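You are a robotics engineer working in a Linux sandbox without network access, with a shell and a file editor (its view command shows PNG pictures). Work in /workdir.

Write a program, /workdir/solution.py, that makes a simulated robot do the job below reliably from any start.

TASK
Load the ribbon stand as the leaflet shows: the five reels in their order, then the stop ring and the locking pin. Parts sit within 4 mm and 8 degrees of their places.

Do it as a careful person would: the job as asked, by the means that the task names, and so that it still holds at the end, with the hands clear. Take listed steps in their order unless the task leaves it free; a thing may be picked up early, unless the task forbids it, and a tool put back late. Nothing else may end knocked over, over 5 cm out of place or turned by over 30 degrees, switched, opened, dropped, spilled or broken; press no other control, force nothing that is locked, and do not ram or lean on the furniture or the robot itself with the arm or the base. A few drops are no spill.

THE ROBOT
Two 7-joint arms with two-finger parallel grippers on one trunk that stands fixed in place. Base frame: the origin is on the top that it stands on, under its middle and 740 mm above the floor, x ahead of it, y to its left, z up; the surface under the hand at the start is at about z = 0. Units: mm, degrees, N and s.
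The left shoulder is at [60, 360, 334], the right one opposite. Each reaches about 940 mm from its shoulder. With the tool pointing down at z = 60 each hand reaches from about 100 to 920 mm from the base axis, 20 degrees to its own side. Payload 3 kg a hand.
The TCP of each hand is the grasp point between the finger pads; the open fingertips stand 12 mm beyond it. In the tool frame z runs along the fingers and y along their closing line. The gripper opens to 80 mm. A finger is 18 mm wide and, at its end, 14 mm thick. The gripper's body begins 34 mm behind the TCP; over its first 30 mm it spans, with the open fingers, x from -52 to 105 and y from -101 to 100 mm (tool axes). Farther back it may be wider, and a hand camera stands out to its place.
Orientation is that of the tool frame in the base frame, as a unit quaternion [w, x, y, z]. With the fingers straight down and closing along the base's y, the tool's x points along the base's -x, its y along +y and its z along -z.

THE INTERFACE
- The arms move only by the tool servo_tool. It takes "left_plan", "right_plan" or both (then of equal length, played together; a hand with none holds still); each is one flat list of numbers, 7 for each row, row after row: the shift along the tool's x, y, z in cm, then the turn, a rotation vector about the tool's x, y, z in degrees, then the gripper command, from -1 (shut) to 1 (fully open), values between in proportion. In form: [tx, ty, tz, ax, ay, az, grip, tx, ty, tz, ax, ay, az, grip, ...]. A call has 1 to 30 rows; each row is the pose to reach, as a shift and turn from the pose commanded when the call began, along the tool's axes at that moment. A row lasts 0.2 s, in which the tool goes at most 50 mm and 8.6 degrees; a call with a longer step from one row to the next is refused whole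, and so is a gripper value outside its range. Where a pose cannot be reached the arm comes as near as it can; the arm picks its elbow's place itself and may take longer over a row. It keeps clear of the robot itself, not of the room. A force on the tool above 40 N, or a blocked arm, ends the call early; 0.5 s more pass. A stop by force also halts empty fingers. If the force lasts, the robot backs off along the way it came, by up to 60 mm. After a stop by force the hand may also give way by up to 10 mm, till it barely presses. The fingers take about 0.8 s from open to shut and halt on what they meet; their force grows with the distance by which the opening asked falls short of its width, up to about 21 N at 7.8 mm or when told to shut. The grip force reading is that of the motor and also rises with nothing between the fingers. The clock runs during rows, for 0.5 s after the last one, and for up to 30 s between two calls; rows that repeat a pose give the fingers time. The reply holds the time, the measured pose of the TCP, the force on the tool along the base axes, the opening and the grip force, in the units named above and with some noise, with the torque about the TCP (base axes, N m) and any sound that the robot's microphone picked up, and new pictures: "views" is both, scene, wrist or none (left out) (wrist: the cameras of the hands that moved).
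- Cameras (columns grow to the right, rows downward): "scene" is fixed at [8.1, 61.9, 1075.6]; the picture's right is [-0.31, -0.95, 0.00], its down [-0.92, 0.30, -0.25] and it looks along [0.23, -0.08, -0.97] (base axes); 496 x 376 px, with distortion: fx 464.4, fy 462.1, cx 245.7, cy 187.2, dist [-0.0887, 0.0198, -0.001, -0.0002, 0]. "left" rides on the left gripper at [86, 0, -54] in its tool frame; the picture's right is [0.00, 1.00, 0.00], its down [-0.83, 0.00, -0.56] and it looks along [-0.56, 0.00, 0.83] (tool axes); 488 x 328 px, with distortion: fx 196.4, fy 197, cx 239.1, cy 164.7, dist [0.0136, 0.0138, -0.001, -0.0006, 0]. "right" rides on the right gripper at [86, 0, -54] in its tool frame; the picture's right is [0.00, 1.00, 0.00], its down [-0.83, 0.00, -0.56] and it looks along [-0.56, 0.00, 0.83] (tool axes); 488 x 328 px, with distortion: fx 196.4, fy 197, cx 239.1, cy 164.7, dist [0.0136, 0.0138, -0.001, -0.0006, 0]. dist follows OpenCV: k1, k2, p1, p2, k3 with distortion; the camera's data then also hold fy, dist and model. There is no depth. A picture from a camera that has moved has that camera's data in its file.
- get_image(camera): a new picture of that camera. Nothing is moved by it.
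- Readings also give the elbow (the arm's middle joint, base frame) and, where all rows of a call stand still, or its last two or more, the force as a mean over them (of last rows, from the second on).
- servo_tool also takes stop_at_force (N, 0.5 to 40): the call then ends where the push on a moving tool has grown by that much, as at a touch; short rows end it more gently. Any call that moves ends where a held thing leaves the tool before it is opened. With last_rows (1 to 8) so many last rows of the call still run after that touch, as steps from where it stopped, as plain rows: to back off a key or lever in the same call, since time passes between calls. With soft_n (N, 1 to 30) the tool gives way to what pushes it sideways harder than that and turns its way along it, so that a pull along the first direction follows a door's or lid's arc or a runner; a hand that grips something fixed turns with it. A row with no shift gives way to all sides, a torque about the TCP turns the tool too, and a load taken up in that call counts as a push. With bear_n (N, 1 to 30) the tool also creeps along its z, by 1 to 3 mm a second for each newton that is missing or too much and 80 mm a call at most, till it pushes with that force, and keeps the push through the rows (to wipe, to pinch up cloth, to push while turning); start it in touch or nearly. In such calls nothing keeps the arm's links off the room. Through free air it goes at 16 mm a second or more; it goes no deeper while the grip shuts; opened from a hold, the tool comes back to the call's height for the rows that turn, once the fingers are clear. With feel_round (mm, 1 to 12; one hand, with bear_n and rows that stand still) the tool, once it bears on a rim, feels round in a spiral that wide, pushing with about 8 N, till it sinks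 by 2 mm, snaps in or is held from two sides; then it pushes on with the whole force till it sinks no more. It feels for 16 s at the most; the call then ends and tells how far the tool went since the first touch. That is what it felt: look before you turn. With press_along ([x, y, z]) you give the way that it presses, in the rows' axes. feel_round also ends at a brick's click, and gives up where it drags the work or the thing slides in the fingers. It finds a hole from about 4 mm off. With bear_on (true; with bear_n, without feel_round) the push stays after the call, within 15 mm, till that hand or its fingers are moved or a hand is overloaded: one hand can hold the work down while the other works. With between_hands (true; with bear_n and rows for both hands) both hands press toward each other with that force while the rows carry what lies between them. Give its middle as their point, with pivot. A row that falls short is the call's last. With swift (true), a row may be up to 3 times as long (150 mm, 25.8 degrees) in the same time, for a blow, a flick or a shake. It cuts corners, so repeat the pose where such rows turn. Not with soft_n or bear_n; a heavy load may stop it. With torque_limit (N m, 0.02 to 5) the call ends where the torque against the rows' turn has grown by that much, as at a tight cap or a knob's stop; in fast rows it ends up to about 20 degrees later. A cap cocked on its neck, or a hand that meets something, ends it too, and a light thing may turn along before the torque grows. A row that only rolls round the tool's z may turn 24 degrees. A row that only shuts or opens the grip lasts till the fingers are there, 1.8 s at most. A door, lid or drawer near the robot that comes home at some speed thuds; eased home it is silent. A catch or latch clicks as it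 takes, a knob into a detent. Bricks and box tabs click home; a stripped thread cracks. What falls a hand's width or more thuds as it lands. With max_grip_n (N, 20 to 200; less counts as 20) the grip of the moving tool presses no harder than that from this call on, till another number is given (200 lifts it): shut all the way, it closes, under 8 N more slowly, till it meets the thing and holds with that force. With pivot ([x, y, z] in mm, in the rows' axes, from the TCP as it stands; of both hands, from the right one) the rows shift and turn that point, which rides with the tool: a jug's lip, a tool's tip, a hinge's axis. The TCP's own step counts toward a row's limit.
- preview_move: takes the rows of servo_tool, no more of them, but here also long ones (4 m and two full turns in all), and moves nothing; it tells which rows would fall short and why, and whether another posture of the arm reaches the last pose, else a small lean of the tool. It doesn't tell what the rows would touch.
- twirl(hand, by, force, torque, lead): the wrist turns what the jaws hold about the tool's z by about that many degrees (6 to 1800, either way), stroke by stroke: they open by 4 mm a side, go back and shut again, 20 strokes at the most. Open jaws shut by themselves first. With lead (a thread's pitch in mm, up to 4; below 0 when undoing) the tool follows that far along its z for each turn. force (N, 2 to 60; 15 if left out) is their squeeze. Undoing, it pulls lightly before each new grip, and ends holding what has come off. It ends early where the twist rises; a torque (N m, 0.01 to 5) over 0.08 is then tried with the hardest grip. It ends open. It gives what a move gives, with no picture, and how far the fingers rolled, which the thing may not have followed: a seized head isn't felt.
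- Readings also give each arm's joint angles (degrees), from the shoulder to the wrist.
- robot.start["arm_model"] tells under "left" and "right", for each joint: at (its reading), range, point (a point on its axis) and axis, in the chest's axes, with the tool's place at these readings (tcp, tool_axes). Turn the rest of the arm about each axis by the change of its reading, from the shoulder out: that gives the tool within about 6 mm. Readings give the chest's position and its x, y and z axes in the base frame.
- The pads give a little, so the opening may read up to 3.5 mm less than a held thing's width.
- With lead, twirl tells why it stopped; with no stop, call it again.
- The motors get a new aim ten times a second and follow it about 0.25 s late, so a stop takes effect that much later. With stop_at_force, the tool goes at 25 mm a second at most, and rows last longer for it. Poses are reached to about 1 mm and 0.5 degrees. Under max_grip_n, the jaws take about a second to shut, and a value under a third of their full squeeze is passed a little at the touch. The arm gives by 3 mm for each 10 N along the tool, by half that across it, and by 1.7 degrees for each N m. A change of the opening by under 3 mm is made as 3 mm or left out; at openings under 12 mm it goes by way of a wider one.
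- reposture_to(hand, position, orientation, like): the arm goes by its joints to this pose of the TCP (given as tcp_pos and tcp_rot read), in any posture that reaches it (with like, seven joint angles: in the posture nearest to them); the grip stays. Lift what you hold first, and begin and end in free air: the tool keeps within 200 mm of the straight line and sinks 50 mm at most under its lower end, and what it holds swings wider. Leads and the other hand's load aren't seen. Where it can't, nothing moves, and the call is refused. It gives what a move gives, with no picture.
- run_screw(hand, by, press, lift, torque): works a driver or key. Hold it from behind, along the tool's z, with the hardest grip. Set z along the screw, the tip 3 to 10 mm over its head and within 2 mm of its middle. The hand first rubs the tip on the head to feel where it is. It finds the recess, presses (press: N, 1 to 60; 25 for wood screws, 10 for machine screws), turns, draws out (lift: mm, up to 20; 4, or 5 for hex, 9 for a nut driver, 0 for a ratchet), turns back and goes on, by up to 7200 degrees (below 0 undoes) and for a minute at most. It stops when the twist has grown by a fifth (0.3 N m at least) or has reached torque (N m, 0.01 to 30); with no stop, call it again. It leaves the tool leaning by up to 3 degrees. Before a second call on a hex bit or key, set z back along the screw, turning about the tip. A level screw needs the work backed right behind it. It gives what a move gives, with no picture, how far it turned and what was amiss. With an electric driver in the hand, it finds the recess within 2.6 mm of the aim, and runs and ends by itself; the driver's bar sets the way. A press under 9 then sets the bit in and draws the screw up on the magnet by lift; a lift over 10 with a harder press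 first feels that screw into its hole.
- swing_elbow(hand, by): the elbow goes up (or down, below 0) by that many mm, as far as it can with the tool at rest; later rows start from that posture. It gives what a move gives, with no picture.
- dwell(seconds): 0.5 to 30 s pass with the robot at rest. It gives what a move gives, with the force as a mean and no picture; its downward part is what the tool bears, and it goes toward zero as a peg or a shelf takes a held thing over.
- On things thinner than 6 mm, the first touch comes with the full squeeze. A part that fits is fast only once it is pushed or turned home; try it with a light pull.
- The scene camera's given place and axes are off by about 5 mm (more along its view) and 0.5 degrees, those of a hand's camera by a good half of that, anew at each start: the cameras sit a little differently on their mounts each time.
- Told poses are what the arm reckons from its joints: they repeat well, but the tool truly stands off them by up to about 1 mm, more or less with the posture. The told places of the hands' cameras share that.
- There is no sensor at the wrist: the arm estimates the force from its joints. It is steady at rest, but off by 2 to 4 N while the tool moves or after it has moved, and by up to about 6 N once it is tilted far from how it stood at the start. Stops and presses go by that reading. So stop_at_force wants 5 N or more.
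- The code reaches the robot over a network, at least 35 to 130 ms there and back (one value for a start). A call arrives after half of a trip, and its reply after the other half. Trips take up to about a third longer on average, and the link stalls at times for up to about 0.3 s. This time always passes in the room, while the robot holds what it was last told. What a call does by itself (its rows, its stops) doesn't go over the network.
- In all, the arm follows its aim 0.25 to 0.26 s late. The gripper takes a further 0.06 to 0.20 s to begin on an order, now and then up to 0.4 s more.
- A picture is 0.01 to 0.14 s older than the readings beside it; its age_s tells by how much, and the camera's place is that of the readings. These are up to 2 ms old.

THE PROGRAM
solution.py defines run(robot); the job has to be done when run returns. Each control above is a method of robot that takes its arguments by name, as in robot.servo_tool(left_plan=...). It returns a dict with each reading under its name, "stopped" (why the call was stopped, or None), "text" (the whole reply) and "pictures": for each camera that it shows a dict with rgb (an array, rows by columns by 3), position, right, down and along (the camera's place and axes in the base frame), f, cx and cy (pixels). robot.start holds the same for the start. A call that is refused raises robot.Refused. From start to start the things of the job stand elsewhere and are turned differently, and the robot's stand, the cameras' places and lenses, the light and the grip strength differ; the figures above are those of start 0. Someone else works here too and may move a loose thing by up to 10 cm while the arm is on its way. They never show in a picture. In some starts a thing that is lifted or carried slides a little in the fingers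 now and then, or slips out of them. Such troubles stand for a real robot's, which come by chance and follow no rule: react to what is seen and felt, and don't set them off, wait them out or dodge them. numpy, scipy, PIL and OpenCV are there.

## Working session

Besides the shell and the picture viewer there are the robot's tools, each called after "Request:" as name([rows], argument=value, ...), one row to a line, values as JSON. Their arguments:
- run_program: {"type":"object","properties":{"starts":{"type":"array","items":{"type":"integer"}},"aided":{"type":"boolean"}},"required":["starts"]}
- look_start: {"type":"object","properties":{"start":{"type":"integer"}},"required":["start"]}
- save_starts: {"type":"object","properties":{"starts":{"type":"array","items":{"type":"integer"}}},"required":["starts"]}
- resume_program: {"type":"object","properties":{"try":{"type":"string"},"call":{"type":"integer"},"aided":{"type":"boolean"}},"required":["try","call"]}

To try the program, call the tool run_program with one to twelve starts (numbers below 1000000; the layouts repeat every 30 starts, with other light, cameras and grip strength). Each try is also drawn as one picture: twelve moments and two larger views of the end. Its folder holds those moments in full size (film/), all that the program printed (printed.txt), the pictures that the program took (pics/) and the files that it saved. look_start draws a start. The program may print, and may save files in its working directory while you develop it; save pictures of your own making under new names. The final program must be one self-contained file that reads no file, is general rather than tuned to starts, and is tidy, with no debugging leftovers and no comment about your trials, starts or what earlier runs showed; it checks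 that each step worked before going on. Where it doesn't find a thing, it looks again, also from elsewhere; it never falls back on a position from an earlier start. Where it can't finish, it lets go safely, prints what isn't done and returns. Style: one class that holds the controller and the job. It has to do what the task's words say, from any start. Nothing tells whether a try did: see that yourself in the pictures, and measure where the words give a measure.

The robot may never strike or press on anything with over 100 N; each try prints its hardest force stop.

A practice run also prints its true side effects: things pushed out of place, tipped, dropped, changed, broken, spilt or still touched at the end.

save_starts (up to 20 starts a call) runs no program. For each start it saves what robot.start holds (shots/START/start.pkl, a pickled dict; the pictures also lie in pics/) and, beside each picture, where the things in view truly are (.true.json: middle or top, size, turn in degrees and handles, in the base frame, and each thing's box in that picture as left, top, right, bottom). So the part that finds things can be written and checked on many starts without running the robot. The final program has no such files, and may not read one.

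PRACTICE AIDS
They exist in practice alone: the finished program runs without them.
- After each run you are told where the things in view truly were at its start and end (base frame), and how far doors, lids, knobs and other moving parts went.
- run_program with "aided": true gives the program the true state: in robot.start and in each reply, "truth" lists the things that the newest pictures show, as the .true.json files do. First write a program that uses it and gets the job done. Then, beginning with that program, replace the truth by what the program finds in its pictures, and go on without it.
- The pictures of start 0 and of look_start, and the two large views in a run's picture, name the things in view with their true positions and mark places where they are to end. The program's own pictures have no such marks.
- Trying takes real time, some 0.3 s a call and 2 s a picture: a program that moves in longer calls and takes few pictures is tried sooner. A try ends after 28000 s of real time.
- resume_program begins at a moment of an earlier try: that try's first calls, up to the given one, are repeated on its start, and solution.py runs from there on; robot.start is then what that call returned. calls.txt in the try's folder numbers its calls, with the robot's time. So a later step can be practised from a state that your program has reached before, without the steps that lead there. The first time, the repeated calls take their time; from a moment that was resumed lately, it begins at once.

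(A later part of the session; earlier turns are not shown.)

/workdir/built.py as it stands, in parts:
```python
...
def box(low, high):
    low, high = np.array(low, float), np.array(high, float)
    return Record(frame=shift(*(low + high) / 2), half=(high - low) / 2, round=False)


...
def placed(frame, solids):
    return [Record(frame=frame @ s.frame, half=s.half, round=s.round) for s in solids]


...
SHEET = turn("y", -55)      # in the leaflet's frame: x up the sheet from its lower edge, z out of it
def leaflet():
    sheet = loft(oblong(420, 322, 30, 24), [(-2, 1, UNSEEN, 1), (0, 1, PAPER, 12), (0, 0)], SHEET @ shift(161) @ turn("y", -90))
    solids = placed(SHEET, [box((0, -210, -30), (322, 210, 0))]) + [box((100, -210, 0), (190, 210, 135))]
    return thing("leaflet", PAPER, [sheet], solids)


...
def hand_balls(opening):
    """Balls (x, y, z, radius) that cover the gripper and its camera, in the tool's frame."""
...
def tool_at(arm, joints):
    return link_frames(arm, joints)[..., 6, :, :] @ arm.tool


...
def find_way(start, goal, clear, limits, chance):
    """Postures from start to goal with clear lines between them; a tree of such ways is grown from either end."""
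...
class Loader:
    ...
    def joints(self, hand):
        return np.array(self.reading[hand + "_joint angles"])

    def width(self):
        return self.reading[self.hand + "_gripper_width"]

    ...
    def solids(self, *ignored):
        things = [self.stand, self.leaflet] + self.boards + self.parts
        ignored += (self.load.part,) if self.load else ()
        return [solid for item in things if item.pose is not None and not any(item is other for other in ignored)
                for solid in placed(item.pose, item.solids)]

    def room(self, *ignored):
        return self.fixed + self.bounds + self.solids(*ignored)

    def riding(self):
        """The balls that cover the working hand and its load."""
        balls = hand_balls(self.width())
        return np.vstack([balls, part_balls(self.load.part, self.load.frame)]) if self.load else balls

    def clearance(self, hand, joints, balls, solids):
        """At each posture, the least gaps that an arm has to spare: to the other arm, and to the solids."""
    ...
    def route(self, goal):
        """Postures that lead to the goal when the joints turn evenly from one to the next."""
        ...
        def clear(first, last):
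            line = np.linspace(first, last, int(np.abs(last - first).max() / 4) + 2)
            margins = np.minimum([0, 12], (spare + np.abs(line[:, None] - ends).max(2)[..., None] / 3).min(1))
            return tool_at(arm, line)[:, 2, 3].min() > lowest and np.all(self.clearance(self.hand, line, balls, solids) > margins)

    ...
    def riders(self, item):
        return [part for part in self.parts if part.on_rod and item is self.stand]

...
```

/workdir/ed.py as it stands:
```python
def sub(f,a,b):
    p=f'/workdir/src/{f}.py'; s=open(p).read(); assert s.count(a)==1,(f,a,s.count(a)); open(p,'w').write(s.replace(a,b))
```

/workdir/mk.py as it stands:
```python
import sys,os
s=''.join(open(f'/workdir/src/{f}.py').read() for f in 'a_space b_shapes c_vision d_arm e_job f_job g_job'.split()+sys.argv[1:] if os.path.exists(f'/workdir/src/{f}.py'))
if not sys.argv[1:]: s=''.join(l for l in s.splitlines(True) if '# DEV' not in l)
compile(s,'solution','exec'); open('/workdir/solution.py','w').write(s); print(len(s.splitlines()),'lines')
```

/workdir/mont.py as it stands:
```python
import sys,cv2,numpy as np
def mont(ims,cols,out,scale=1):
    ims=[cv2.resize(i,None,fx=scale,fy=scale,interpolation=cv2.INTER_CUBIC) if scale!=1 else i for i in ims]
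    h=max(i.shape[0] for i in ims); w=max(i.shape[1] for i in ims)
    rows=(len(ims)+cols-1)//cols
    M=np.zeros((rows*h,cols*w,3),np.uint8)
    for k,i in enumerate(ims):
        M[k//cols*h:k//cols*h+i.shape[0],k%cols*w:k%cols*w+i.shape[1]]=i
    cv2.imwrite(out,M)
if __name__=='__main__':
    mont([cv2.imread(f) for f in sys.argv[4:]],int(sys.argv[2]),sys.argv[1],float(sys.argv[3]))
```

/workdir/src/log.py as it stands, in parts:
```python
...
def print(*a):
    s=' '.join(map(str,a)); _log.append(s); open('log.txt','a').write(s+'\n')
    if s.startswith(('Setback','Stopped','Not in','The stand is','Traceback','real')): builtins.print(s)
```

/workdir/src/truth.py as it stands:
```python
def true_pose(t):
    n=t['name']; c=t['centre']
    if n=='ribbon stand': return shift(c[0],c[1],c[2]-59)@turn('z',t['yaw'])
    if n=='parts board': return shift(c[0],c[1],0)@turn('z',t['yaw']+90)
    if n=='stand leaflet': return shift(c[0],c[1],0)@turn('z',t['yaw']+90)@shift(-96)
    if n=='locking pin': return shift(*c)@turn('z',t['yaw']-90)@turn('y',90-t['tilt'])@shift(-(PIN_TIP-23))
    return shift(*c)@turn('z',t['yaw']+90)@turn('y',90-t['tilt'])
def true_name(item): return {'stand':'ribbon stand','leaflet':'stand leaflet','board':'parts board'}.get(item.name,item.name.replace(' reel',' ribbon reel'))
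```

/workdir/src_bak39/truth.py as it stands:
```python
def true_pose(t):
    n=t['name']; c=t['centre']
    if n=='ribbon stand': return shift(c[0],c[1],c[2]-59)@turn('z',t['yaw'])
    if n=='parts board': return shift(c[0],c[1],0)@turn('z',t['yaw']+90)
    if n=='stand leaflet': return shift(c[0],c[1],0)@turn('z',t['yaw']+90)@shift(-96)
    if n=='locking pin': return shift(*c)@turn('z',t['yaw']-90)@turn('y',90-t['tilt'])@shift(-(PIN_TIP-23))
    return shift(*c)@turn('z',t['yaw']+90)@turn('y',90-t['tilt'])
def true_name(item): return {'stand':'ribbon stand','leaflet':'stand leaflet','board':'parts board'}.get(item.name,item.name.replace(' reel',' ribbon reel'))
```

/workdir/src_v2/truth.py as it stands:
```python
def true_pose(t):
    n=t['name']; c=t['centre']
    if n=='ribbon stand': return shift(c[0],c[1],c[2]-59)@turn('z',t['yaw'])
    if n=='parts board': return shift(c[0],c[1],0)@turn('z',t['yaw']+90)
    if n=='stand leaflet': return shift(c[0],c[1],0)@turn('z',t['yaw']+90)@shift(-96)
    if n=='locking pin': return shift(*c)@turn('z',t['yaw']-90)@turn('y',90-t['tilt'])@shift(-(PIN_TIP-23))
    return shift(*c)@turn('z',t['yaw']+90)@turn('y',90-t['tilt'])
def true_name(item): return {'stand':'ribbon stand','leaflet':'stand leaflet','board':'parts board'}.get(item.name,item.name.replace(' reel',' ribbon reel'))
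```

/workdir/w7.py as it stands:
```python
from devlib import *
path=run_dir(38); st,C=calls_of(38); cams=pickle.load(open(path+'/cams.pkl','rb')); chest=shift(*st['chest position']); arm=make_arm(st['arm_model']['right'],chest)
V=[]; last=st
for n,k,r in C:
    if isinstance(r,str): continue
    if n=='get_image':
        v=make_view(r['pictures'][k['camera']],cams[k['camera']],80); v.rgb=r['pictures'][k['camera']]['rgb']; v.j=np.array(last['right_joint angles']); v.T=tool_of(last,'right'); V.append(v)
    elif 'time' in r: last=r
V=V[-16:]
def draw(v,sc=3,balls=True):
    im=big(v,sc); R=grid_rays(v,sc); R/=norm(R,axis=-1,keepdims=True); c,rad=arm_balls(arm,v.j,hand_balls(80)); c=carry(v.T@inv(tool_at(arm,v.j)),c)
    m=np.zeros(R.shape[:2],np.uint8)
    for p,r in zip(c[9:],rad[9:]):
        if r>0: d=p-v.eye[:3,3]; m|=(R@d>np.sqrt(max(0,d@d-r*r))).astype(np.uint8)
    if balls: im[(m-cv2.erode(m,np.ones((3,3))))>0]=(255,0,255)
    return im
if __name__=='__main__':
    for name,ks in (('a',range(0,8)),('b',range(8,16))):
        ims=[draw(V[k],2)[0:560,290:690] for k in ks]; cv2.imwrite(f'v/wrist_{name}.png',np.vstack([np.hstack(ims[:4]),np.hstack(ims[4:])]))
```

```bash
cd /workdir && export OMP_NUM_THREADS=1 OPENBLAS_NUM_THREADS=1 && python3 - <<'E'
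from ed import sub
sub('d_arm','''def hand_balls(opening):
    """Balls (x, y, z, radius) that cover the gripper and its camera, in the tool's frame."""
''','''def hand_balls(opening):
    """Balls (x, y, z, radius) that cover the gripper, in the tool's frame."""
''')
sub('d_arm','''    balls += [(0, y, -72, 38) for y in np.linspace(-68, 68, 5)]
    balls += [(-42, 0, -55, 17), (-40, 0, -80, 20), (86, 0, -56, 24), (55, 0, -78, 26)]
    return np.array(balls, float)
''','''    return np.vstack([balls, BULK])
''')
sub('d_arm','''MAST = [box(''','''BULK = np.array([(0, y, -72, 38) for y in range(-68, 69, 34)]       # the gripper's body,
                + [(-42, 0, -55, 17), (-40, 0, -80, 20)]            # the box on its back,
                + [(88, 0, -63, 26), (55, 0, -78, 26)]              # its camera,
                + [(-16, -66, -120, 28), (16, -66, -120, 28)]       # the handle above it,
                + [(0, 88, -100, 22), (0, 60, -112, 20)])           # and its cable
MAST = [box(''')
sub('e_job','hand_balls(80)[-9:]','BULK')
sub('e_job','hand_balls(0)[-9:] * [1, 1, 1, 0.5]','BULK * [1, 1, 1, 0.5]')
E
python3 w7.py
```

```text
(no output)
```

View /workdir/v/wrist_a.png

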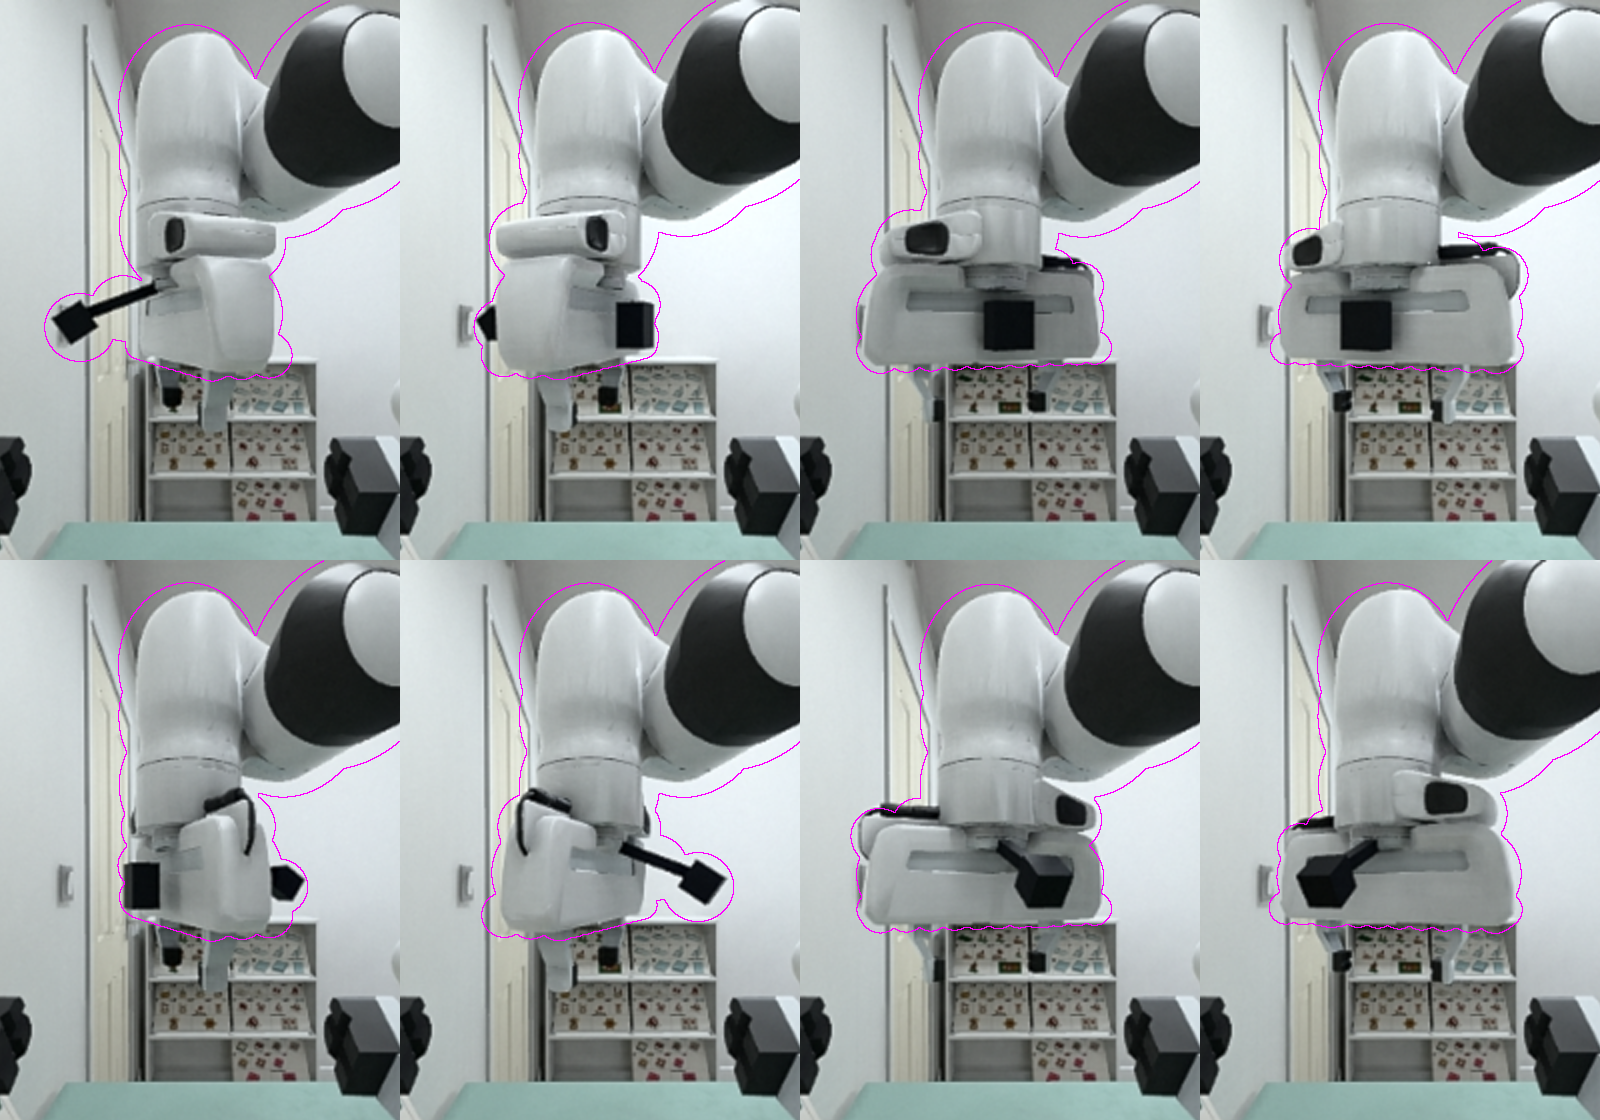

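```bash
cd /workdir && export OMP_NUM_THREADS=1 OPENBLAS_NUM_THREADS=1 && timeout 550 python3 w6.py > /tmp/w6.txt; grep HIT /tmp/w6.txt | cut -c1-170; echo; grep -v HIT /tmp/w6.txt | head -24 | cut -c1-150; tail -1 /tmp/w6.txt
```

```text
HIT 31/107 341 servo gap -1.3 f 1.00 ball [ 88.   0. -63.  26.] sheet [82.7 80.6 24.7] len 75 dj [-0.  6.  0.  1. -1. -9. -2.]
HIT 25/62 60 servo gap -0.5 f 1.00 ball [ 88.   0. -63.  26.] sheet [ 82.4 123.6  25.5] len 85 dj [-1. 10.  1. -3. -1. -4. -1.]
HIT 33/126 70 servo gap 1.7 f 1.00 ball [ -16.  -66. -120.   28.] sheet [ 150.3 -235.2   15.6] len 107 dj [ -1.  14.   0.  -2.  -2. -11.   7.]
HIT 31/103 226 servo gap 3.9 f 1.00 ball [-42.   0. -55.  17.] sheet [ 86.2 -61.5  20.9] len 40 dj [-3. -2. -1.  3. -0. -1. -4.]
HIT 31/120 285 servo gap 4.8 f 1.00 ball link 18 sheet [254.8 191.7  62.8] len 26 dj [  0.   4.   0. -10.  -0.   6.   0.]
HIT 31/120 282 servo gap 6.1 f 1.00 ball link 18 sheet [240.3 178.7  64.1] len 16 dj [-0.  2.  0. -0.  0. -1.  0.]
HIT 25/60 308 servo gap 8.7 f 1.00 ball link 18 sheet [270.8 188.7  66.7] len 26 dj [ 0.  3.  0. -8. -0.  5.  0.]
HIT 31/120 273 servo gap 10.1 f 1.00 ball link 18 sheet [251.7 178.3  68.1] len 5 dj [-0.  0.  0. -0. -0. -0.  0.]
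HIT 33/150 307 repos gap 14.2 f 0.13 ball [ 20. -90. -45.  15.] sheet [265.4 208.8  29.2] len 144 dj [-16. -12.   6.   7.  -0.  38. -74.]
HIT 26/81 284 repos gap 14.7 f 0.57 ball [   0.   88. -100.   22.] sheet [213.3 187.5  36.7] len 448 dj [  31.   17.    9.  -29.  -31.   39. -202.]
HIT 33/126 80 repos gap 18.9 f 0.93 ball [-20. -90. -45.  15.] sheet [325.4   7.5  33.8] len 561 dj [ 20.  23.  22.  -3.  -0. -33. -15.]

    27/80 239 servo gap 1.1 f 1.00 ball [-20.  72. -45.  15.] sheet [ 70.8 219.6  13. ] len 54 dj [-1.  8.  1. -2.  0. -6. -2.]
    31/111 320 servo gap 1.8 f 1.00 ball [ 20.  54. -45.  15.] sheet [ 62.2 219.9  13.5] len 1 dj [-1.  0.  1. -0.  0.  0. -1.]
    31/111 321 servo gap 1.8 f 0.00 ball [ 20.  54. -45.  15.] sheet [ 62.2 219.9  13.5] len 0 dj [0. 0. 0. 0. 0. 0. 0.]
    31/111 322 servo gap 1.8 f 0.00 ball [ 20.  54. -45.  15.] sheet [ 62.2 219.9  13.5] len 17 dj [-0. -3.  0.  1. -0.  2.  0.]
    27/80 241 servo gap 1.8 f 0.00 ball [-20.  72. -45.  15.] sheet [ 70.2 219.6  13.8] len 1 dj [ 0.  0. -0. -0.  0.  0.  0.]
    31/107 260 servo gap 2.3 f 1.00 ball [ 88.   0. -63.  26.] sheet [ 75.4 127.2  28.3] len 2 dj [ 0.  0. -0. -0.  0.  1.  1.]
    31/107 261 servo gap 2.3 f 0.00 ball [ 88.   0. -63.  26.] sheet [ 75.4 127.2  28.3] len 0 dj [ 0.  0.  0.  0. -0.  0.  0.]
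    27/80 242 servo gap 2.3 f 0.00 ball [-20.  72. -45.  15.] sheet [ 69.4 220.3  13.9] len 2 dj [-1.  0.  0.  0.  0. -0. -1.]
    31/107 262 servo gap 2.4 f 0.00 ball [ 88.   0. -63.  26.] sheet [ 75.4 127.3  28.4] len 18 dj [ 1. -2. -1.  1.  1.  2. -1.]
    31/111 318 servo gap 2.4 f 1.00 ball [ 20.  54. -45.  15.] sheet [ 60.9 220.4  14. ] len 55 dj [ 1.  9. -1. -2. -2. -7.  4.]
    31/112 348 servo gap 2.7 f 0.03 ball [ 88.   0. -63.  26.] sheet [73.8 90.4 28.7] len 1 dj [ 0.  0. -0.  0.  0. -0.  0.]
    31/112 347 servo gap 2.7 f 1.00 ball [ 88.   0. -63.  26.] sheet [73.8 90.4 28.7] len 32 dj [-1.  5.  1. -1. -0. -3.  0.]
    31/112 349 servo gap 2.7 f 0.00 ball [ 88.   0. -63.  26.] sheet [73.4 89.1 28.7] len 0 dj [0. 0. 0. 0. 0. 0. 0.]
    31/112 350 servo gap 2.7 f 0.00 ball [ 88.   0. -63.  26.] sheet [73.4 89.1 28.7] len 25 dj [-0. -4.  0.  1. -1.  3.  0.]
    27/80 243 servo gap 3.2 f 0.00 ball [-20.  72. -45.  15.] sheet [ 68.6 221.7  13.9] len 19 dj [ 0. -3. -0.  1. -0.  2.  0.]
    31/107 258 servo gap 3.3 f 1.00 ball [ 20.  90. -45.  15.] sheet [61.3 14.8 18.3] len 55 dj [-1.  7.  1. -2. -1. -6. -0.]
    33/126 72 servo gap 5.1 f 0.00 ball [ -16.  -66. -120.   28.] sheet [ 149.1 -238.2   17.3] len 56 dj [-2.  2. -2.  4. -4. -7.  2.]
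    31/96 283 servo gap 5.1 f 1.00 ball [-20. -90. -45.  15.] sheet [ 31.3 137.9  20.1] len 1 dj [-0.  0.  0.  0.  0.  0.  0.]
    31/96 284 servo gap 5.1 f 0.00 ball [-20. -90. -45.  15.] sheet [ 31.3 137.9  20.1] len 19 dj [-0. -2.  0.  1.  0.  1. -1.]
    33/150 97 servo gap 5.2 f 1.00 ball [-20. -90. -45.  15.] sheet [81.8 68.2 20.2] len 1 dj [ 0.  0.  0. -0.  0.  0.  0.]
    33/150 98 servo gap 5.2 f 0.00 ball [-20. -90. -45.  15.] sheet [81.8 68.2 20.2] len 49 dj [ 3. -2.  2.  3.  1. -1.  4.]
    33/150 96 servo gap 5.3 f 1.00 ball [-20. -90. -45.  15.] sheet [81.  67.7 20.3] len 5 dj [-0.  1.  0. -0.  0. -0.  0.]
    31/96 282 servo gap 5.7 f 1.00 ball [-20. -90. -45.  15.] sheet [ 30.9 138.7  20.7] len 2 dj [ 0.  0. -0. -1.  0.  1.  1.]
    31/96 280 servo gap 5.8 f 1.00 ball [-20. -90. -45.  15.] sheet [ 32.5 137.8  20.8] len 56 dj [-2.  2. -1.  5. -2. -7.  2.]
267
```

```bash
cd /workdir && grep -n "self.room(\|self.solids(" src/[e-g]_job.py | cut -c1-170; cat mc5.py | head -40
```

```text
src/e_job.py:110:        return self.fixed + self.bounds + self.solids(*ignored)
src/e_job.py:133:            between, gaps = self.clearance(hand, tracks, BULK * [1, 1, 1, 0.5], self.room()).min(1).T
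src/e_job.py:146:        balls, solids = self.riding(), self.room()
src/e_job.py:234:        solids = self.room(part)
src/e_job.py:256:            if self.swept([LIFT @ pose for pose in self.approach(tool)], part_balls(part, held), self.room(part)) < -1:
src/e_job.py:273:        solids, balls = self.room(part), hand_balls(opening)
src/e_job.py:340:        room, headroom = (distance(self.room(part)[1:], points * [1, 1, 0] + [0, 0, height]) for height in (8, 148))
src/e_job.py:389:        solids, balls, start = self.room(part)[1:], part_balls(part, np.eye(4)), shift(z=2) @ part.pose
src/e_job.py:415:        solids, balls, grips = self.room(part), hand_balls(ASTRIDE), []
src/f_job.py:35:        known = self.room(item, *self.riders(item))
src/f_job.py:70:        others = self.fixed + self.solids(item, *riders)
from mc1 import *
import re
def case(L,p,out):
    t=time.process_time()
    for k in range(3):
        b=L.plan_drag(p); out+=' | drag %.1f'%b.cost
        if b.cost==np.inf: break
        rel=(inv(levelled(p.pose))@b.grip.pull@p.pose)[:2,3]; p.pose=b.grip.pull@p.pose; c=L.plan_pick(p,L.rough_grips(p),lambda *a:0).cost; out+=' %s pitch %d then %.1f'%(rel,b.grip.key[1],c)
        if c<12: break
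    print(out,'t%.0f'%(time.process_time()-t),flush=True)
if sys.argv[1]=='0':
    L=restored(27,89,103); case(L,L.parts[0],'89')
    for path in sorted(glob.glob('runs/02[3-7]_*/log.txt')):
        for l in open(path):
            m=re.match(r'\[(\d+)\] t\d+ drag',l)
            if m: d,s=map(int,re.findall(r'\d+',path)); L=restored(d,s,int(m[1])); case(L,L.pin,path+m[1])
else:
  for seed in [int(l.split()[0]) for l in open('v/mc0.txt') if 'NONE' in l]:
    s,L,p,flat=scene(seed); case(L,p,'%d s%d %s %s %s in stand %s'%(seed,s,p.name,'flat' if flat else 'rim',p.pose[:3,3],(inv(L.stand.pose)@p.pose)[:2,3]))
```

```bash
cd /workdir && export OMP_NUM_THREADS=1 OPENBLAS_NUM_THREADS=1 && python3 - <<'E'
from ed import sub
sub('b_shapes','''z out of it
''','''z out of it
BERTH = placed(SHEET, [box((40, -213, -30), (322, 213, 3)), box((130, -224, -44), (336, 224, 14))])     # kept free round it
''')
sub('e_job','''        return self.fixed + self.bounds + self.solids(*ignored)
''','''        """All that the arms have to keep clear of."""
        berth = [] if self.leaflet.pose is None else placed(self.leaflet.pose, BERTH)
        return self.fixed + self.bounds + self.solids(*ignored) + berth
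''')
sub('f_job','known = self.room(item, *self.riders(item))','known = self.fixed + self.bounds + self.solids(item, *self.riders(item))')
sub('e_job','''        def clear(first, last):
            line = np.linspace(first, last, int(np.abs(last - first).max() / 4) + 2)
            margins = np.minimum([0, 12], (spare + np.abs(line[:, None] - ends).max(2)[..., None] / 3).min(1))
            return tool_at(arm, line)[:, 2, 3].min() > lowest and np.all(self.clearance(self.hand, line, balls, solids) > margins)

        return find_way(start, goal, clear, arm.limits, self.chance)
''','''        def clear(first, last):
            line = np.linspace(first, last, int(np.abs(last - first).max() / 4) + 2)
            margins = np.minimum([0, gap], (spare + np.abs(line[:, None] - ends).max(2)[..., None] / 3).min(1))
            return tool_at(arm, line)[:, 2, 3].min() > lowest and np.all(self.clearance(self.hand, line, balls, solids) > margins)

        for gap in SWING_GAPS:
            way = find_way(start, goal, clear, arm.limits, self.chance)
            if way:
                return way
        raise RuntimeError("there is no clear way for the arm")
''')
sub('d_arm','''    raise RuntimeError("there is no clear way for the arm")
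''','''    return None
''')
sub('e_job','''LOOSE, FURNITURE =''','''SWING_GAPS = (28, 12)       # and to all things while it swings, the wider one if it can
LOOSE, FURNITURE =''')
E
cp f1.txt f1_old.txt; cp f2.txt f2_old.txt
(python3 feas.py "range(30,45)" > f1.txt 2>&1 &) ; timeout 570 python3 feas.py "range(45,60)" > f2.txt 2>&1; sleep 5; cat f1.txt f2.txt | cut -c1-260
```

```text
30 [372.9 -68.6] yaw 35: r2.0/0.2 r0.5/0.2 l1.1/0.5 l0.9/0.5 l1.8/0.5 r1.1/0.5 inf(detour inf -> 5.8 [520. 360.] n8) drag 6.1 (np.float64(69.64439392693426), 0) [13.9 37.5]/0.4 t40
31 [278.4 -91.1] yaw -42: l3.1/0.3 l1.5/0.3 l0.5/0.3 l1.9/0.3 l1.8/0.3 l2.5/0.5 l7.0(45, 0)/0.4 t10
32 [332.3 -67. ] yaw 28: r2.4/0.5 r0.6/0.3 l1.1/0.5 r1.2/0.3 l2.4/0.5 r1.2/0.5 r1.3(90, 0)/0.4 t8
33 [ 323.3 -116.6] yaw -155: l7.3/0.9 l1.8/0.9 l0.6/0.9 l1.6/0.9 l21.8(detour 7.5 right [ 90 -50] o42 -> 0.6 [480. 300.] n8)/0.9 l4.0/0.9 inf(detour 5.9 right [ 0 20] o36 -> 6.0 [320. 320.] n8) drag 9.9 (np.float64(27.686025096955568), 15) [35.4 18.6]/0.3 t209
34 [279.4 -94.5] yaw 156: r4.1/1.0 r2.3/1.0 l1.2/0.7 l1.6/0.7 l2.7/0.7 r2.9/1.0 inf(detour 10.7 left [320   0] o38 -> 6.6 [320. 360.] n8) drag 6.7 (np.float64(-18.237328886664116), 0) [ 38.  -12.5]/0.5 t54
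35 [323.8 -87.1] yaw 159: l2.9/0.7 l1.8/0.7 l0.7/0.6 r2.2/0.9 l2.7/0.6 r2.3/0.9 r6.3(45, 0)/0.5 t12
36 [311.8 -93.6] yaw 167: l3.8/0.6 l2.6/0.6 l0.7/0.6 l2.3/0.6 l2.1/0.6 r3.2/0.9 inf(detour 7.1 left [90  0] o62 -> 6.4 [500. 360.] n8) drag 9.1 (np.float64(-5.429119807472632), 0) [39.8 -3.8]/0.5 t46
37 [ 366.3 -136.7] yaw -98: l5.6/0.3 l1.0/0.3 l0.5/0.3 l1.4/0.3 r16.4(detour 7.4 right [270 -50] o42 -> 0.5 [500. 300.] n16)/0.6 l2.8/1.6 inf(detour inf -> 6.2 [320. 320.] n8) drag 8.3 (np.float64(73.24728805153853), 0) [11.5 38.3]/0.3 t120
38 [ 301.4 -108.1] yaw 158: l3.3/0.7 l2.0/0.7 l0.6/0.6 l1.9/0.6 l1.9/0.6 r3.1/0.9 inf(detour 10.5 left [90 20] o62 -> 6.4 [400. 400.] n8) drag 10.2 (np.float64(-0.6564852519716067), 15) [40.  -0.5]/0.5 t38
39 [274.1 -95.4] yaw -3: r2.9/0.7 l1.3/0.4 l0.5/0.4 l0.7/0.4 l4.0/0.4 l1.2/0.5 r9.2(30, 0)/0.5 t9
45 [275.7 -44.7] yaw 144: r3.2/1.4 r1.3/1.3 l2.7/1.5 r1.9/1.1 l4.0/1.2 r2.2/2.0 r2.3(75, 0)/0.8 t19
46 [279.6 -79.7] yaw -145: l7.4/0.9 l2.3/0.9 l0.8/0.9 l1.4/0.9 l2.1/0.9 l4.7/1.8 r7.2(40, 0)/0.5 t18
47 [349.4   6.2] yaw 25: l1.1/0.5 r1.2/0.3 l1.1/0.5 r1.1/0.3 l2.4/0.5 r3.5/0.5 inf(detour 6.9 right [160   0] o38 -> 5.3 [ 400. -440.] n8) drag 9.3 (np.float64(291.64294423585545), -15) [ 14.8 -37.2]/0.4 t36
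48 [ 363.7 -120.4] yaw -97: l3.7/0.3 l0.5/0.3 l0.6/0.3 l0.5/0.3 l5.5/0.3 l1.5/1.6 r8.0(35, 0)/0.5 t16
49 [ 255.6 -137.4] yaw 152: r4.5/1.0 l1.7/0.7 l0.9/0.7 l1.3/0.7 l5.3/0.7 l1.5/0.8 inf(detour 14.2 left [130 -20] o39 -> 6.0 [340. 320.] n8) drag 7.7 (np.float64(72.11484847632585), 0) [12.3 38.1]/0.2 t48
50 [262.3 -89.9] yaw 22: l2.4/0.5 r1.5/0.8 l1.1/0.5 l0.7/0.5 l2.8/0.5 r1.8/0.5 inf(detour 5.2 left [ 0 20] o36 -> 5.9 [460. 360.] n8) drag inf/0.5 t32
51 [342.2 -34.1] yaw 42: l1.1/0.5 r1.1/0.2 l1.0/0.5 r1.1/0.2 l2.4/0.5 r1.1/0.5 inf(detour inf -> 5.9 [320. 420.] n8) drag 7.4 (np.float64(-12.388381262571968), 0) [39.1 -8.6]/0.5 t55
52 [247.7 -22.6] yaw -10: l1.2/0.5 r1.2/0.8 l1.1/0.5 r1.4/0.5 l16.9(detour 3.9 left [270  20] o42 -> 0.6 [400.  60.] n16)/0.4 r2.8/0.6 inf(detour 10.6 right [160  20] o37 -> 6.2 [400.  60.] n8) drag inf/0.3 t78
53 [320.  -82.1] yaw 17: r2.3/0.8 r0.6/0.6 l1.1/0.4 r1.1/0.4 l3.4/0.4 r1.1/0.5 r1.3(90, 0)/0.4 t7
54 [292.1 -87.4] yaw -165: l5.4/0.9 l1.8/0.9 l0.6/0.9 l1.8/0.9 l1.9/0.9 l3.0/0.9 r8.0(50, 0)/0.5 t18
55 [297.9 -79.7] yaw -110: l4.0/0.4 l2.1/0.4 l0.5/0.4 l0.8/0.4 l1.8/0.3 l4.6/2.0 l7.2(35, 0)/0.3 t13
56 [285.2 -71.2] yaw 6: r2.3/0.7 r0.6/0.7 l1.1/0.4 r1.2/0.4 l2.4/0.4 r1.2/0.5 r6.7(40, 0)/0.4 t7
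57 [ 197.  -127.4] yaw 139: l5.9/1.8 l2.4/1.9 l0.8/1.7 l2.2/0.9 l21.5(detour 7.9 right [270 -50] o42 -> 0.8 [380. -80.] n8)/0.9 r3.8/1.2 r6.9(35, 0)/0.5 t112
58 [ 327.9 -154.9] yaw -178: l5.7/1.0 l1.9/1.0 l0.6/1.0 l1.5/1.0 l21.7(detour 7.5 right [270 -65] o42 -> 0.6 [480. 260.] n8)/0.9 l4.8/0.8 r4.4(75, 0)/0.5 t84
```

```bash
cd /workdir && sleep 100; cat > cmpf.py <<'E'
import re,sys
def rd(fs):
    d={}
    for f in fs:
        for l in open(f):
            if ':' in l:
                l=re.sub(r'\(np\.float64\([^)]*\), [-0-9]*\) \[[^\]]*\]','',l); h,b=l.split(':',1); b=re.sub(r' t\d+$','',b.strip()); b=re.sub(r'-> [0-9.]+ \[[^\]]*\] n\d+','',b)
                d[int(h.split()[0])]=b
    return d
a,b=rd(['f1_old.txt','f2_old.txt']),rd(['f1.txt','f2.txt'])
num=lambda s:[float(x) for x in re.findall(r'inf|\d+\.\d',s)]
for k in sorted(b):
    x,y=num(a.get(k,'')),num(b[k])
    if len(x)!=len(y) or any(abs(p-q)>1 for p,q in zip(x,y) if p!=q): print(k,'OLD',a.get(k,'')[-150:]); print(k,'NEW',b[k][-150:])
print(sorted(b)); 
E
python3 cmpf.py; ls -la f1_old.txt; pgrep -f feas.py
```

```text
47 OLD l1.1/0.5 r1.2/0.3 l1.1/0.5 r1.1/0.3 l1.2/0.5 r2.2/0.5 inf(detour 6.9 right [160   0] o38 ) drag 7.8 /0.4
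47 NEW l1.1/0.5 r1.2/0.3 l1.1/0.5 r1.1/0.3 l2.4/0.5 r3.5/0.5 inf(detour 6.9 right [160   0] o38 ) drag 9.3 /0.4
48 OLD l3.7/0.3 l0.5/0.3 l0.6/0.3 l0.5/0.3 l2.9/0.3 l1.5/1.6 r8.3(40, 0)/0.5
48 NEW l3.7/0.3 l0.5/0.3 l0.6/0.3 l0.5/0.3 l5.5/0.3 l1.5/1.6 r8.0(35, 0)/0.5
49 OLD r4.5/1.0 l1.3/0.7 l0.6/0.7 l1.0/0.7 l3.8/0.7 l1.3/0.9 inf(detour 10.7 left [130   0] o38 ) drag 7.6 /0.2
49 NEW r4.5/1.0 l1.7/0.7 l0.9/0.7 l1.3/0.7 l5.3/0.7 l1.5/0.8 inf(detour 14.2 left [130 -20] o39 ) drag 7.7 /0.2
50 OLD l2.4/0.5 r1.5/0.8 l1.1/0.5 l0.7/0.5 l2.8/0.5 r1.8/0.5 inf(detour 2.0 right [0 0] o36 ) drag inf/0.5
50 NEW l2.4/0.5 r1.5/0.8 l1.1/0.5 l0.7/0.5 l2.8/0.5 r1.8/0.5 inf(detour 5.2 left [ 0 20] o36 ) drag inf/0.5
52 OLD l1.2/0.5 r1.2/0.8 l1.1/0.5 r1.4/0.5 l16.9(detour 3.9 left [270  20] o42 )/0.4 r2.8/0.6 inf(detour 9.3 right [160  20] o37 ) drag inf/0.3
52 NEW l1.2/0.5 r1.2/0.8 l1.1/0.5 r1.4/0.5 l16.9(detour 3.9 left [270  20] o42 )/0.4 r2.8/0.6 inf(detour 10.6 right [160  20] o37 ) drag inf/0.3
57 OLD l5.9/0.9 l2.4/0.9 l0.7/0.9 l2.2/0.9 l20.0(detour 7.9 right [270 -50] o42 )/0.9 r3.8/1.2 r6.9(35, 0)/0.5
57 NEW l5.9/1.8 l2.4/1.9 l0.8/1.7 l2.2/0.9 l21.5(detour 7.9 right [270 -50] o42 )/0.9 r3.8/1.2 r6.9(35, 0)/0.5
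[30, 31, 32, 33, 34, 35, 36, 37, 38, 39, 40, 41, 42, 45, 46, 47, 48, 49, 50, 51, 52, 53, 54, 55, 56, 57, 58]
-rw-r--r-- 1 agent agent 2350 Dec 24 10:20 f1_old.txt
11397
```

```bash
cd /workdir && export OMP_NUM_THREADS=1 OPENBLAS_NUM_THREADS=1 && cat > y1.py <<'E'
from devlib import *
import devlib
np.set_printoptions(suppress=True,linewidth=220,precision=1)
tot=np.zeros(5)
for path in sorted(glob.glob('/workdir/runs/%s_*'%sys.argv[1])):
    st,C=pickle.load(open(path+'/calls.pkl','rb')); S=pickle.load(open(path+'/states.pkl','rb')); L=Loader(Record(start=st)); last=st; i=0; out=[]
    while i<len(C):
        n,k,r=C[i]
        if n=='reposture_to' and i>=min(S):
            j=i
            while j+1<len(C) and C[j+1][0]=='reposture_to' and C[j+1][1]['hand']==k['hand']: j+=1
            vars(L).update(S[max(x for x in S if x<=i)]); L.reading=last; L.hand=k['hand']
            if L.load and L.width()<L.load.width-4: L.load=None
            if L.load is None and 15<L.width()<57 and last[k['hand']+'_finger_force']>12:
                p=next(p for p in L.parts if not p.home); p.pose=None
            goal=np.array(C[j][1]['like']); calls=[0]; fw=devlib.find_way
            def spy(*a): calls[0]+=1; return fw(*a)
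            devlib.find_way=spy; t=time.process_time()
            try: way=L.route(goal)
            except RuntimeError: way=None
            devlib.find_way=fw; t=time.process_time()-t
            tot+=[1,len(way or []),calls[0]>1,way is None,t]
            if calls[0]>1 or t>3: out.append('%d:%s n%d t%.0f spare %s'%(i,way and len(way),calls[0],t,L.clearance(L.hand,np.array([L.joints(L.hand),goal]),L.riding(),L.room())[:,1]))
            i=j; r=C[j][2]
        if not isinstance(r,str) and 'left_tcp_pos' in r: last=r
        i+=1
    print(path[-13:],out,flush=True)
print('routes, hops, fallbacks, none, time',tot)
E
timeout 570 python3 y1.py 033; python3 cmpf.py | tail -5 | cut -c1-200
```

```text
/033_start123 []
/033_start124 []
/033_start126 []
/033_start127 []
/033_start128 []
/033_start133 []
/033_start134 []
/033_start137 []
/033_start139 []
/033_start141 []
/033_start142 []
/033_start150 []
routes, hops, fallbacks, none, time [592. 684.   0.   0.  16.]
52 OLD l1.2/0.5 r1.2/0.8 l1.1/0.5 r1.4/0.5 l16.9(detour 3.9 left [270  20] o42 )/0.4 r2.8/0.6 inf(detour 9.3 right [160  20] o37 ) drag inf/0.3
52 NEW l1.2/0.5 r1.2/0.8 l1.1/0.5 r1.4/0.5 l16.9(detour 3.9 left [270  20] o42 )/0.4 r2.8/0.6 inf(detour 10.6 right [160  20] o37 ) drag inf/0.3
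57 OLD l5.9/0.9 l2.4/0.9 l0.7/0.9 l2.2/0.9 l20.0(detour 7.9 right [270 -50] o42 )/0.9 r3.8/1.2 r6.9(35, 0)/0.5
57 NEW l5.9/1.8 l2.4/1.9 l0.8/1.7 l2.2/0.9 l21.5(detour 7.9 right [270 -50] o42 )/0.9 r3.8/1.2 r6.9(35, 0)/0.5
[30, 31, 32, 33, 34, 35, 36, 37, 38, 39, 40, 41, 42, 43, 45, 46, 47, 48, 49, 50, 51, 52, 53, 54, 55, 56, 57, 58]
```

```bash
cd /workdir && pkill -f feas.py; python3 mk.py truth spy log
```

```text
1593 lines
```

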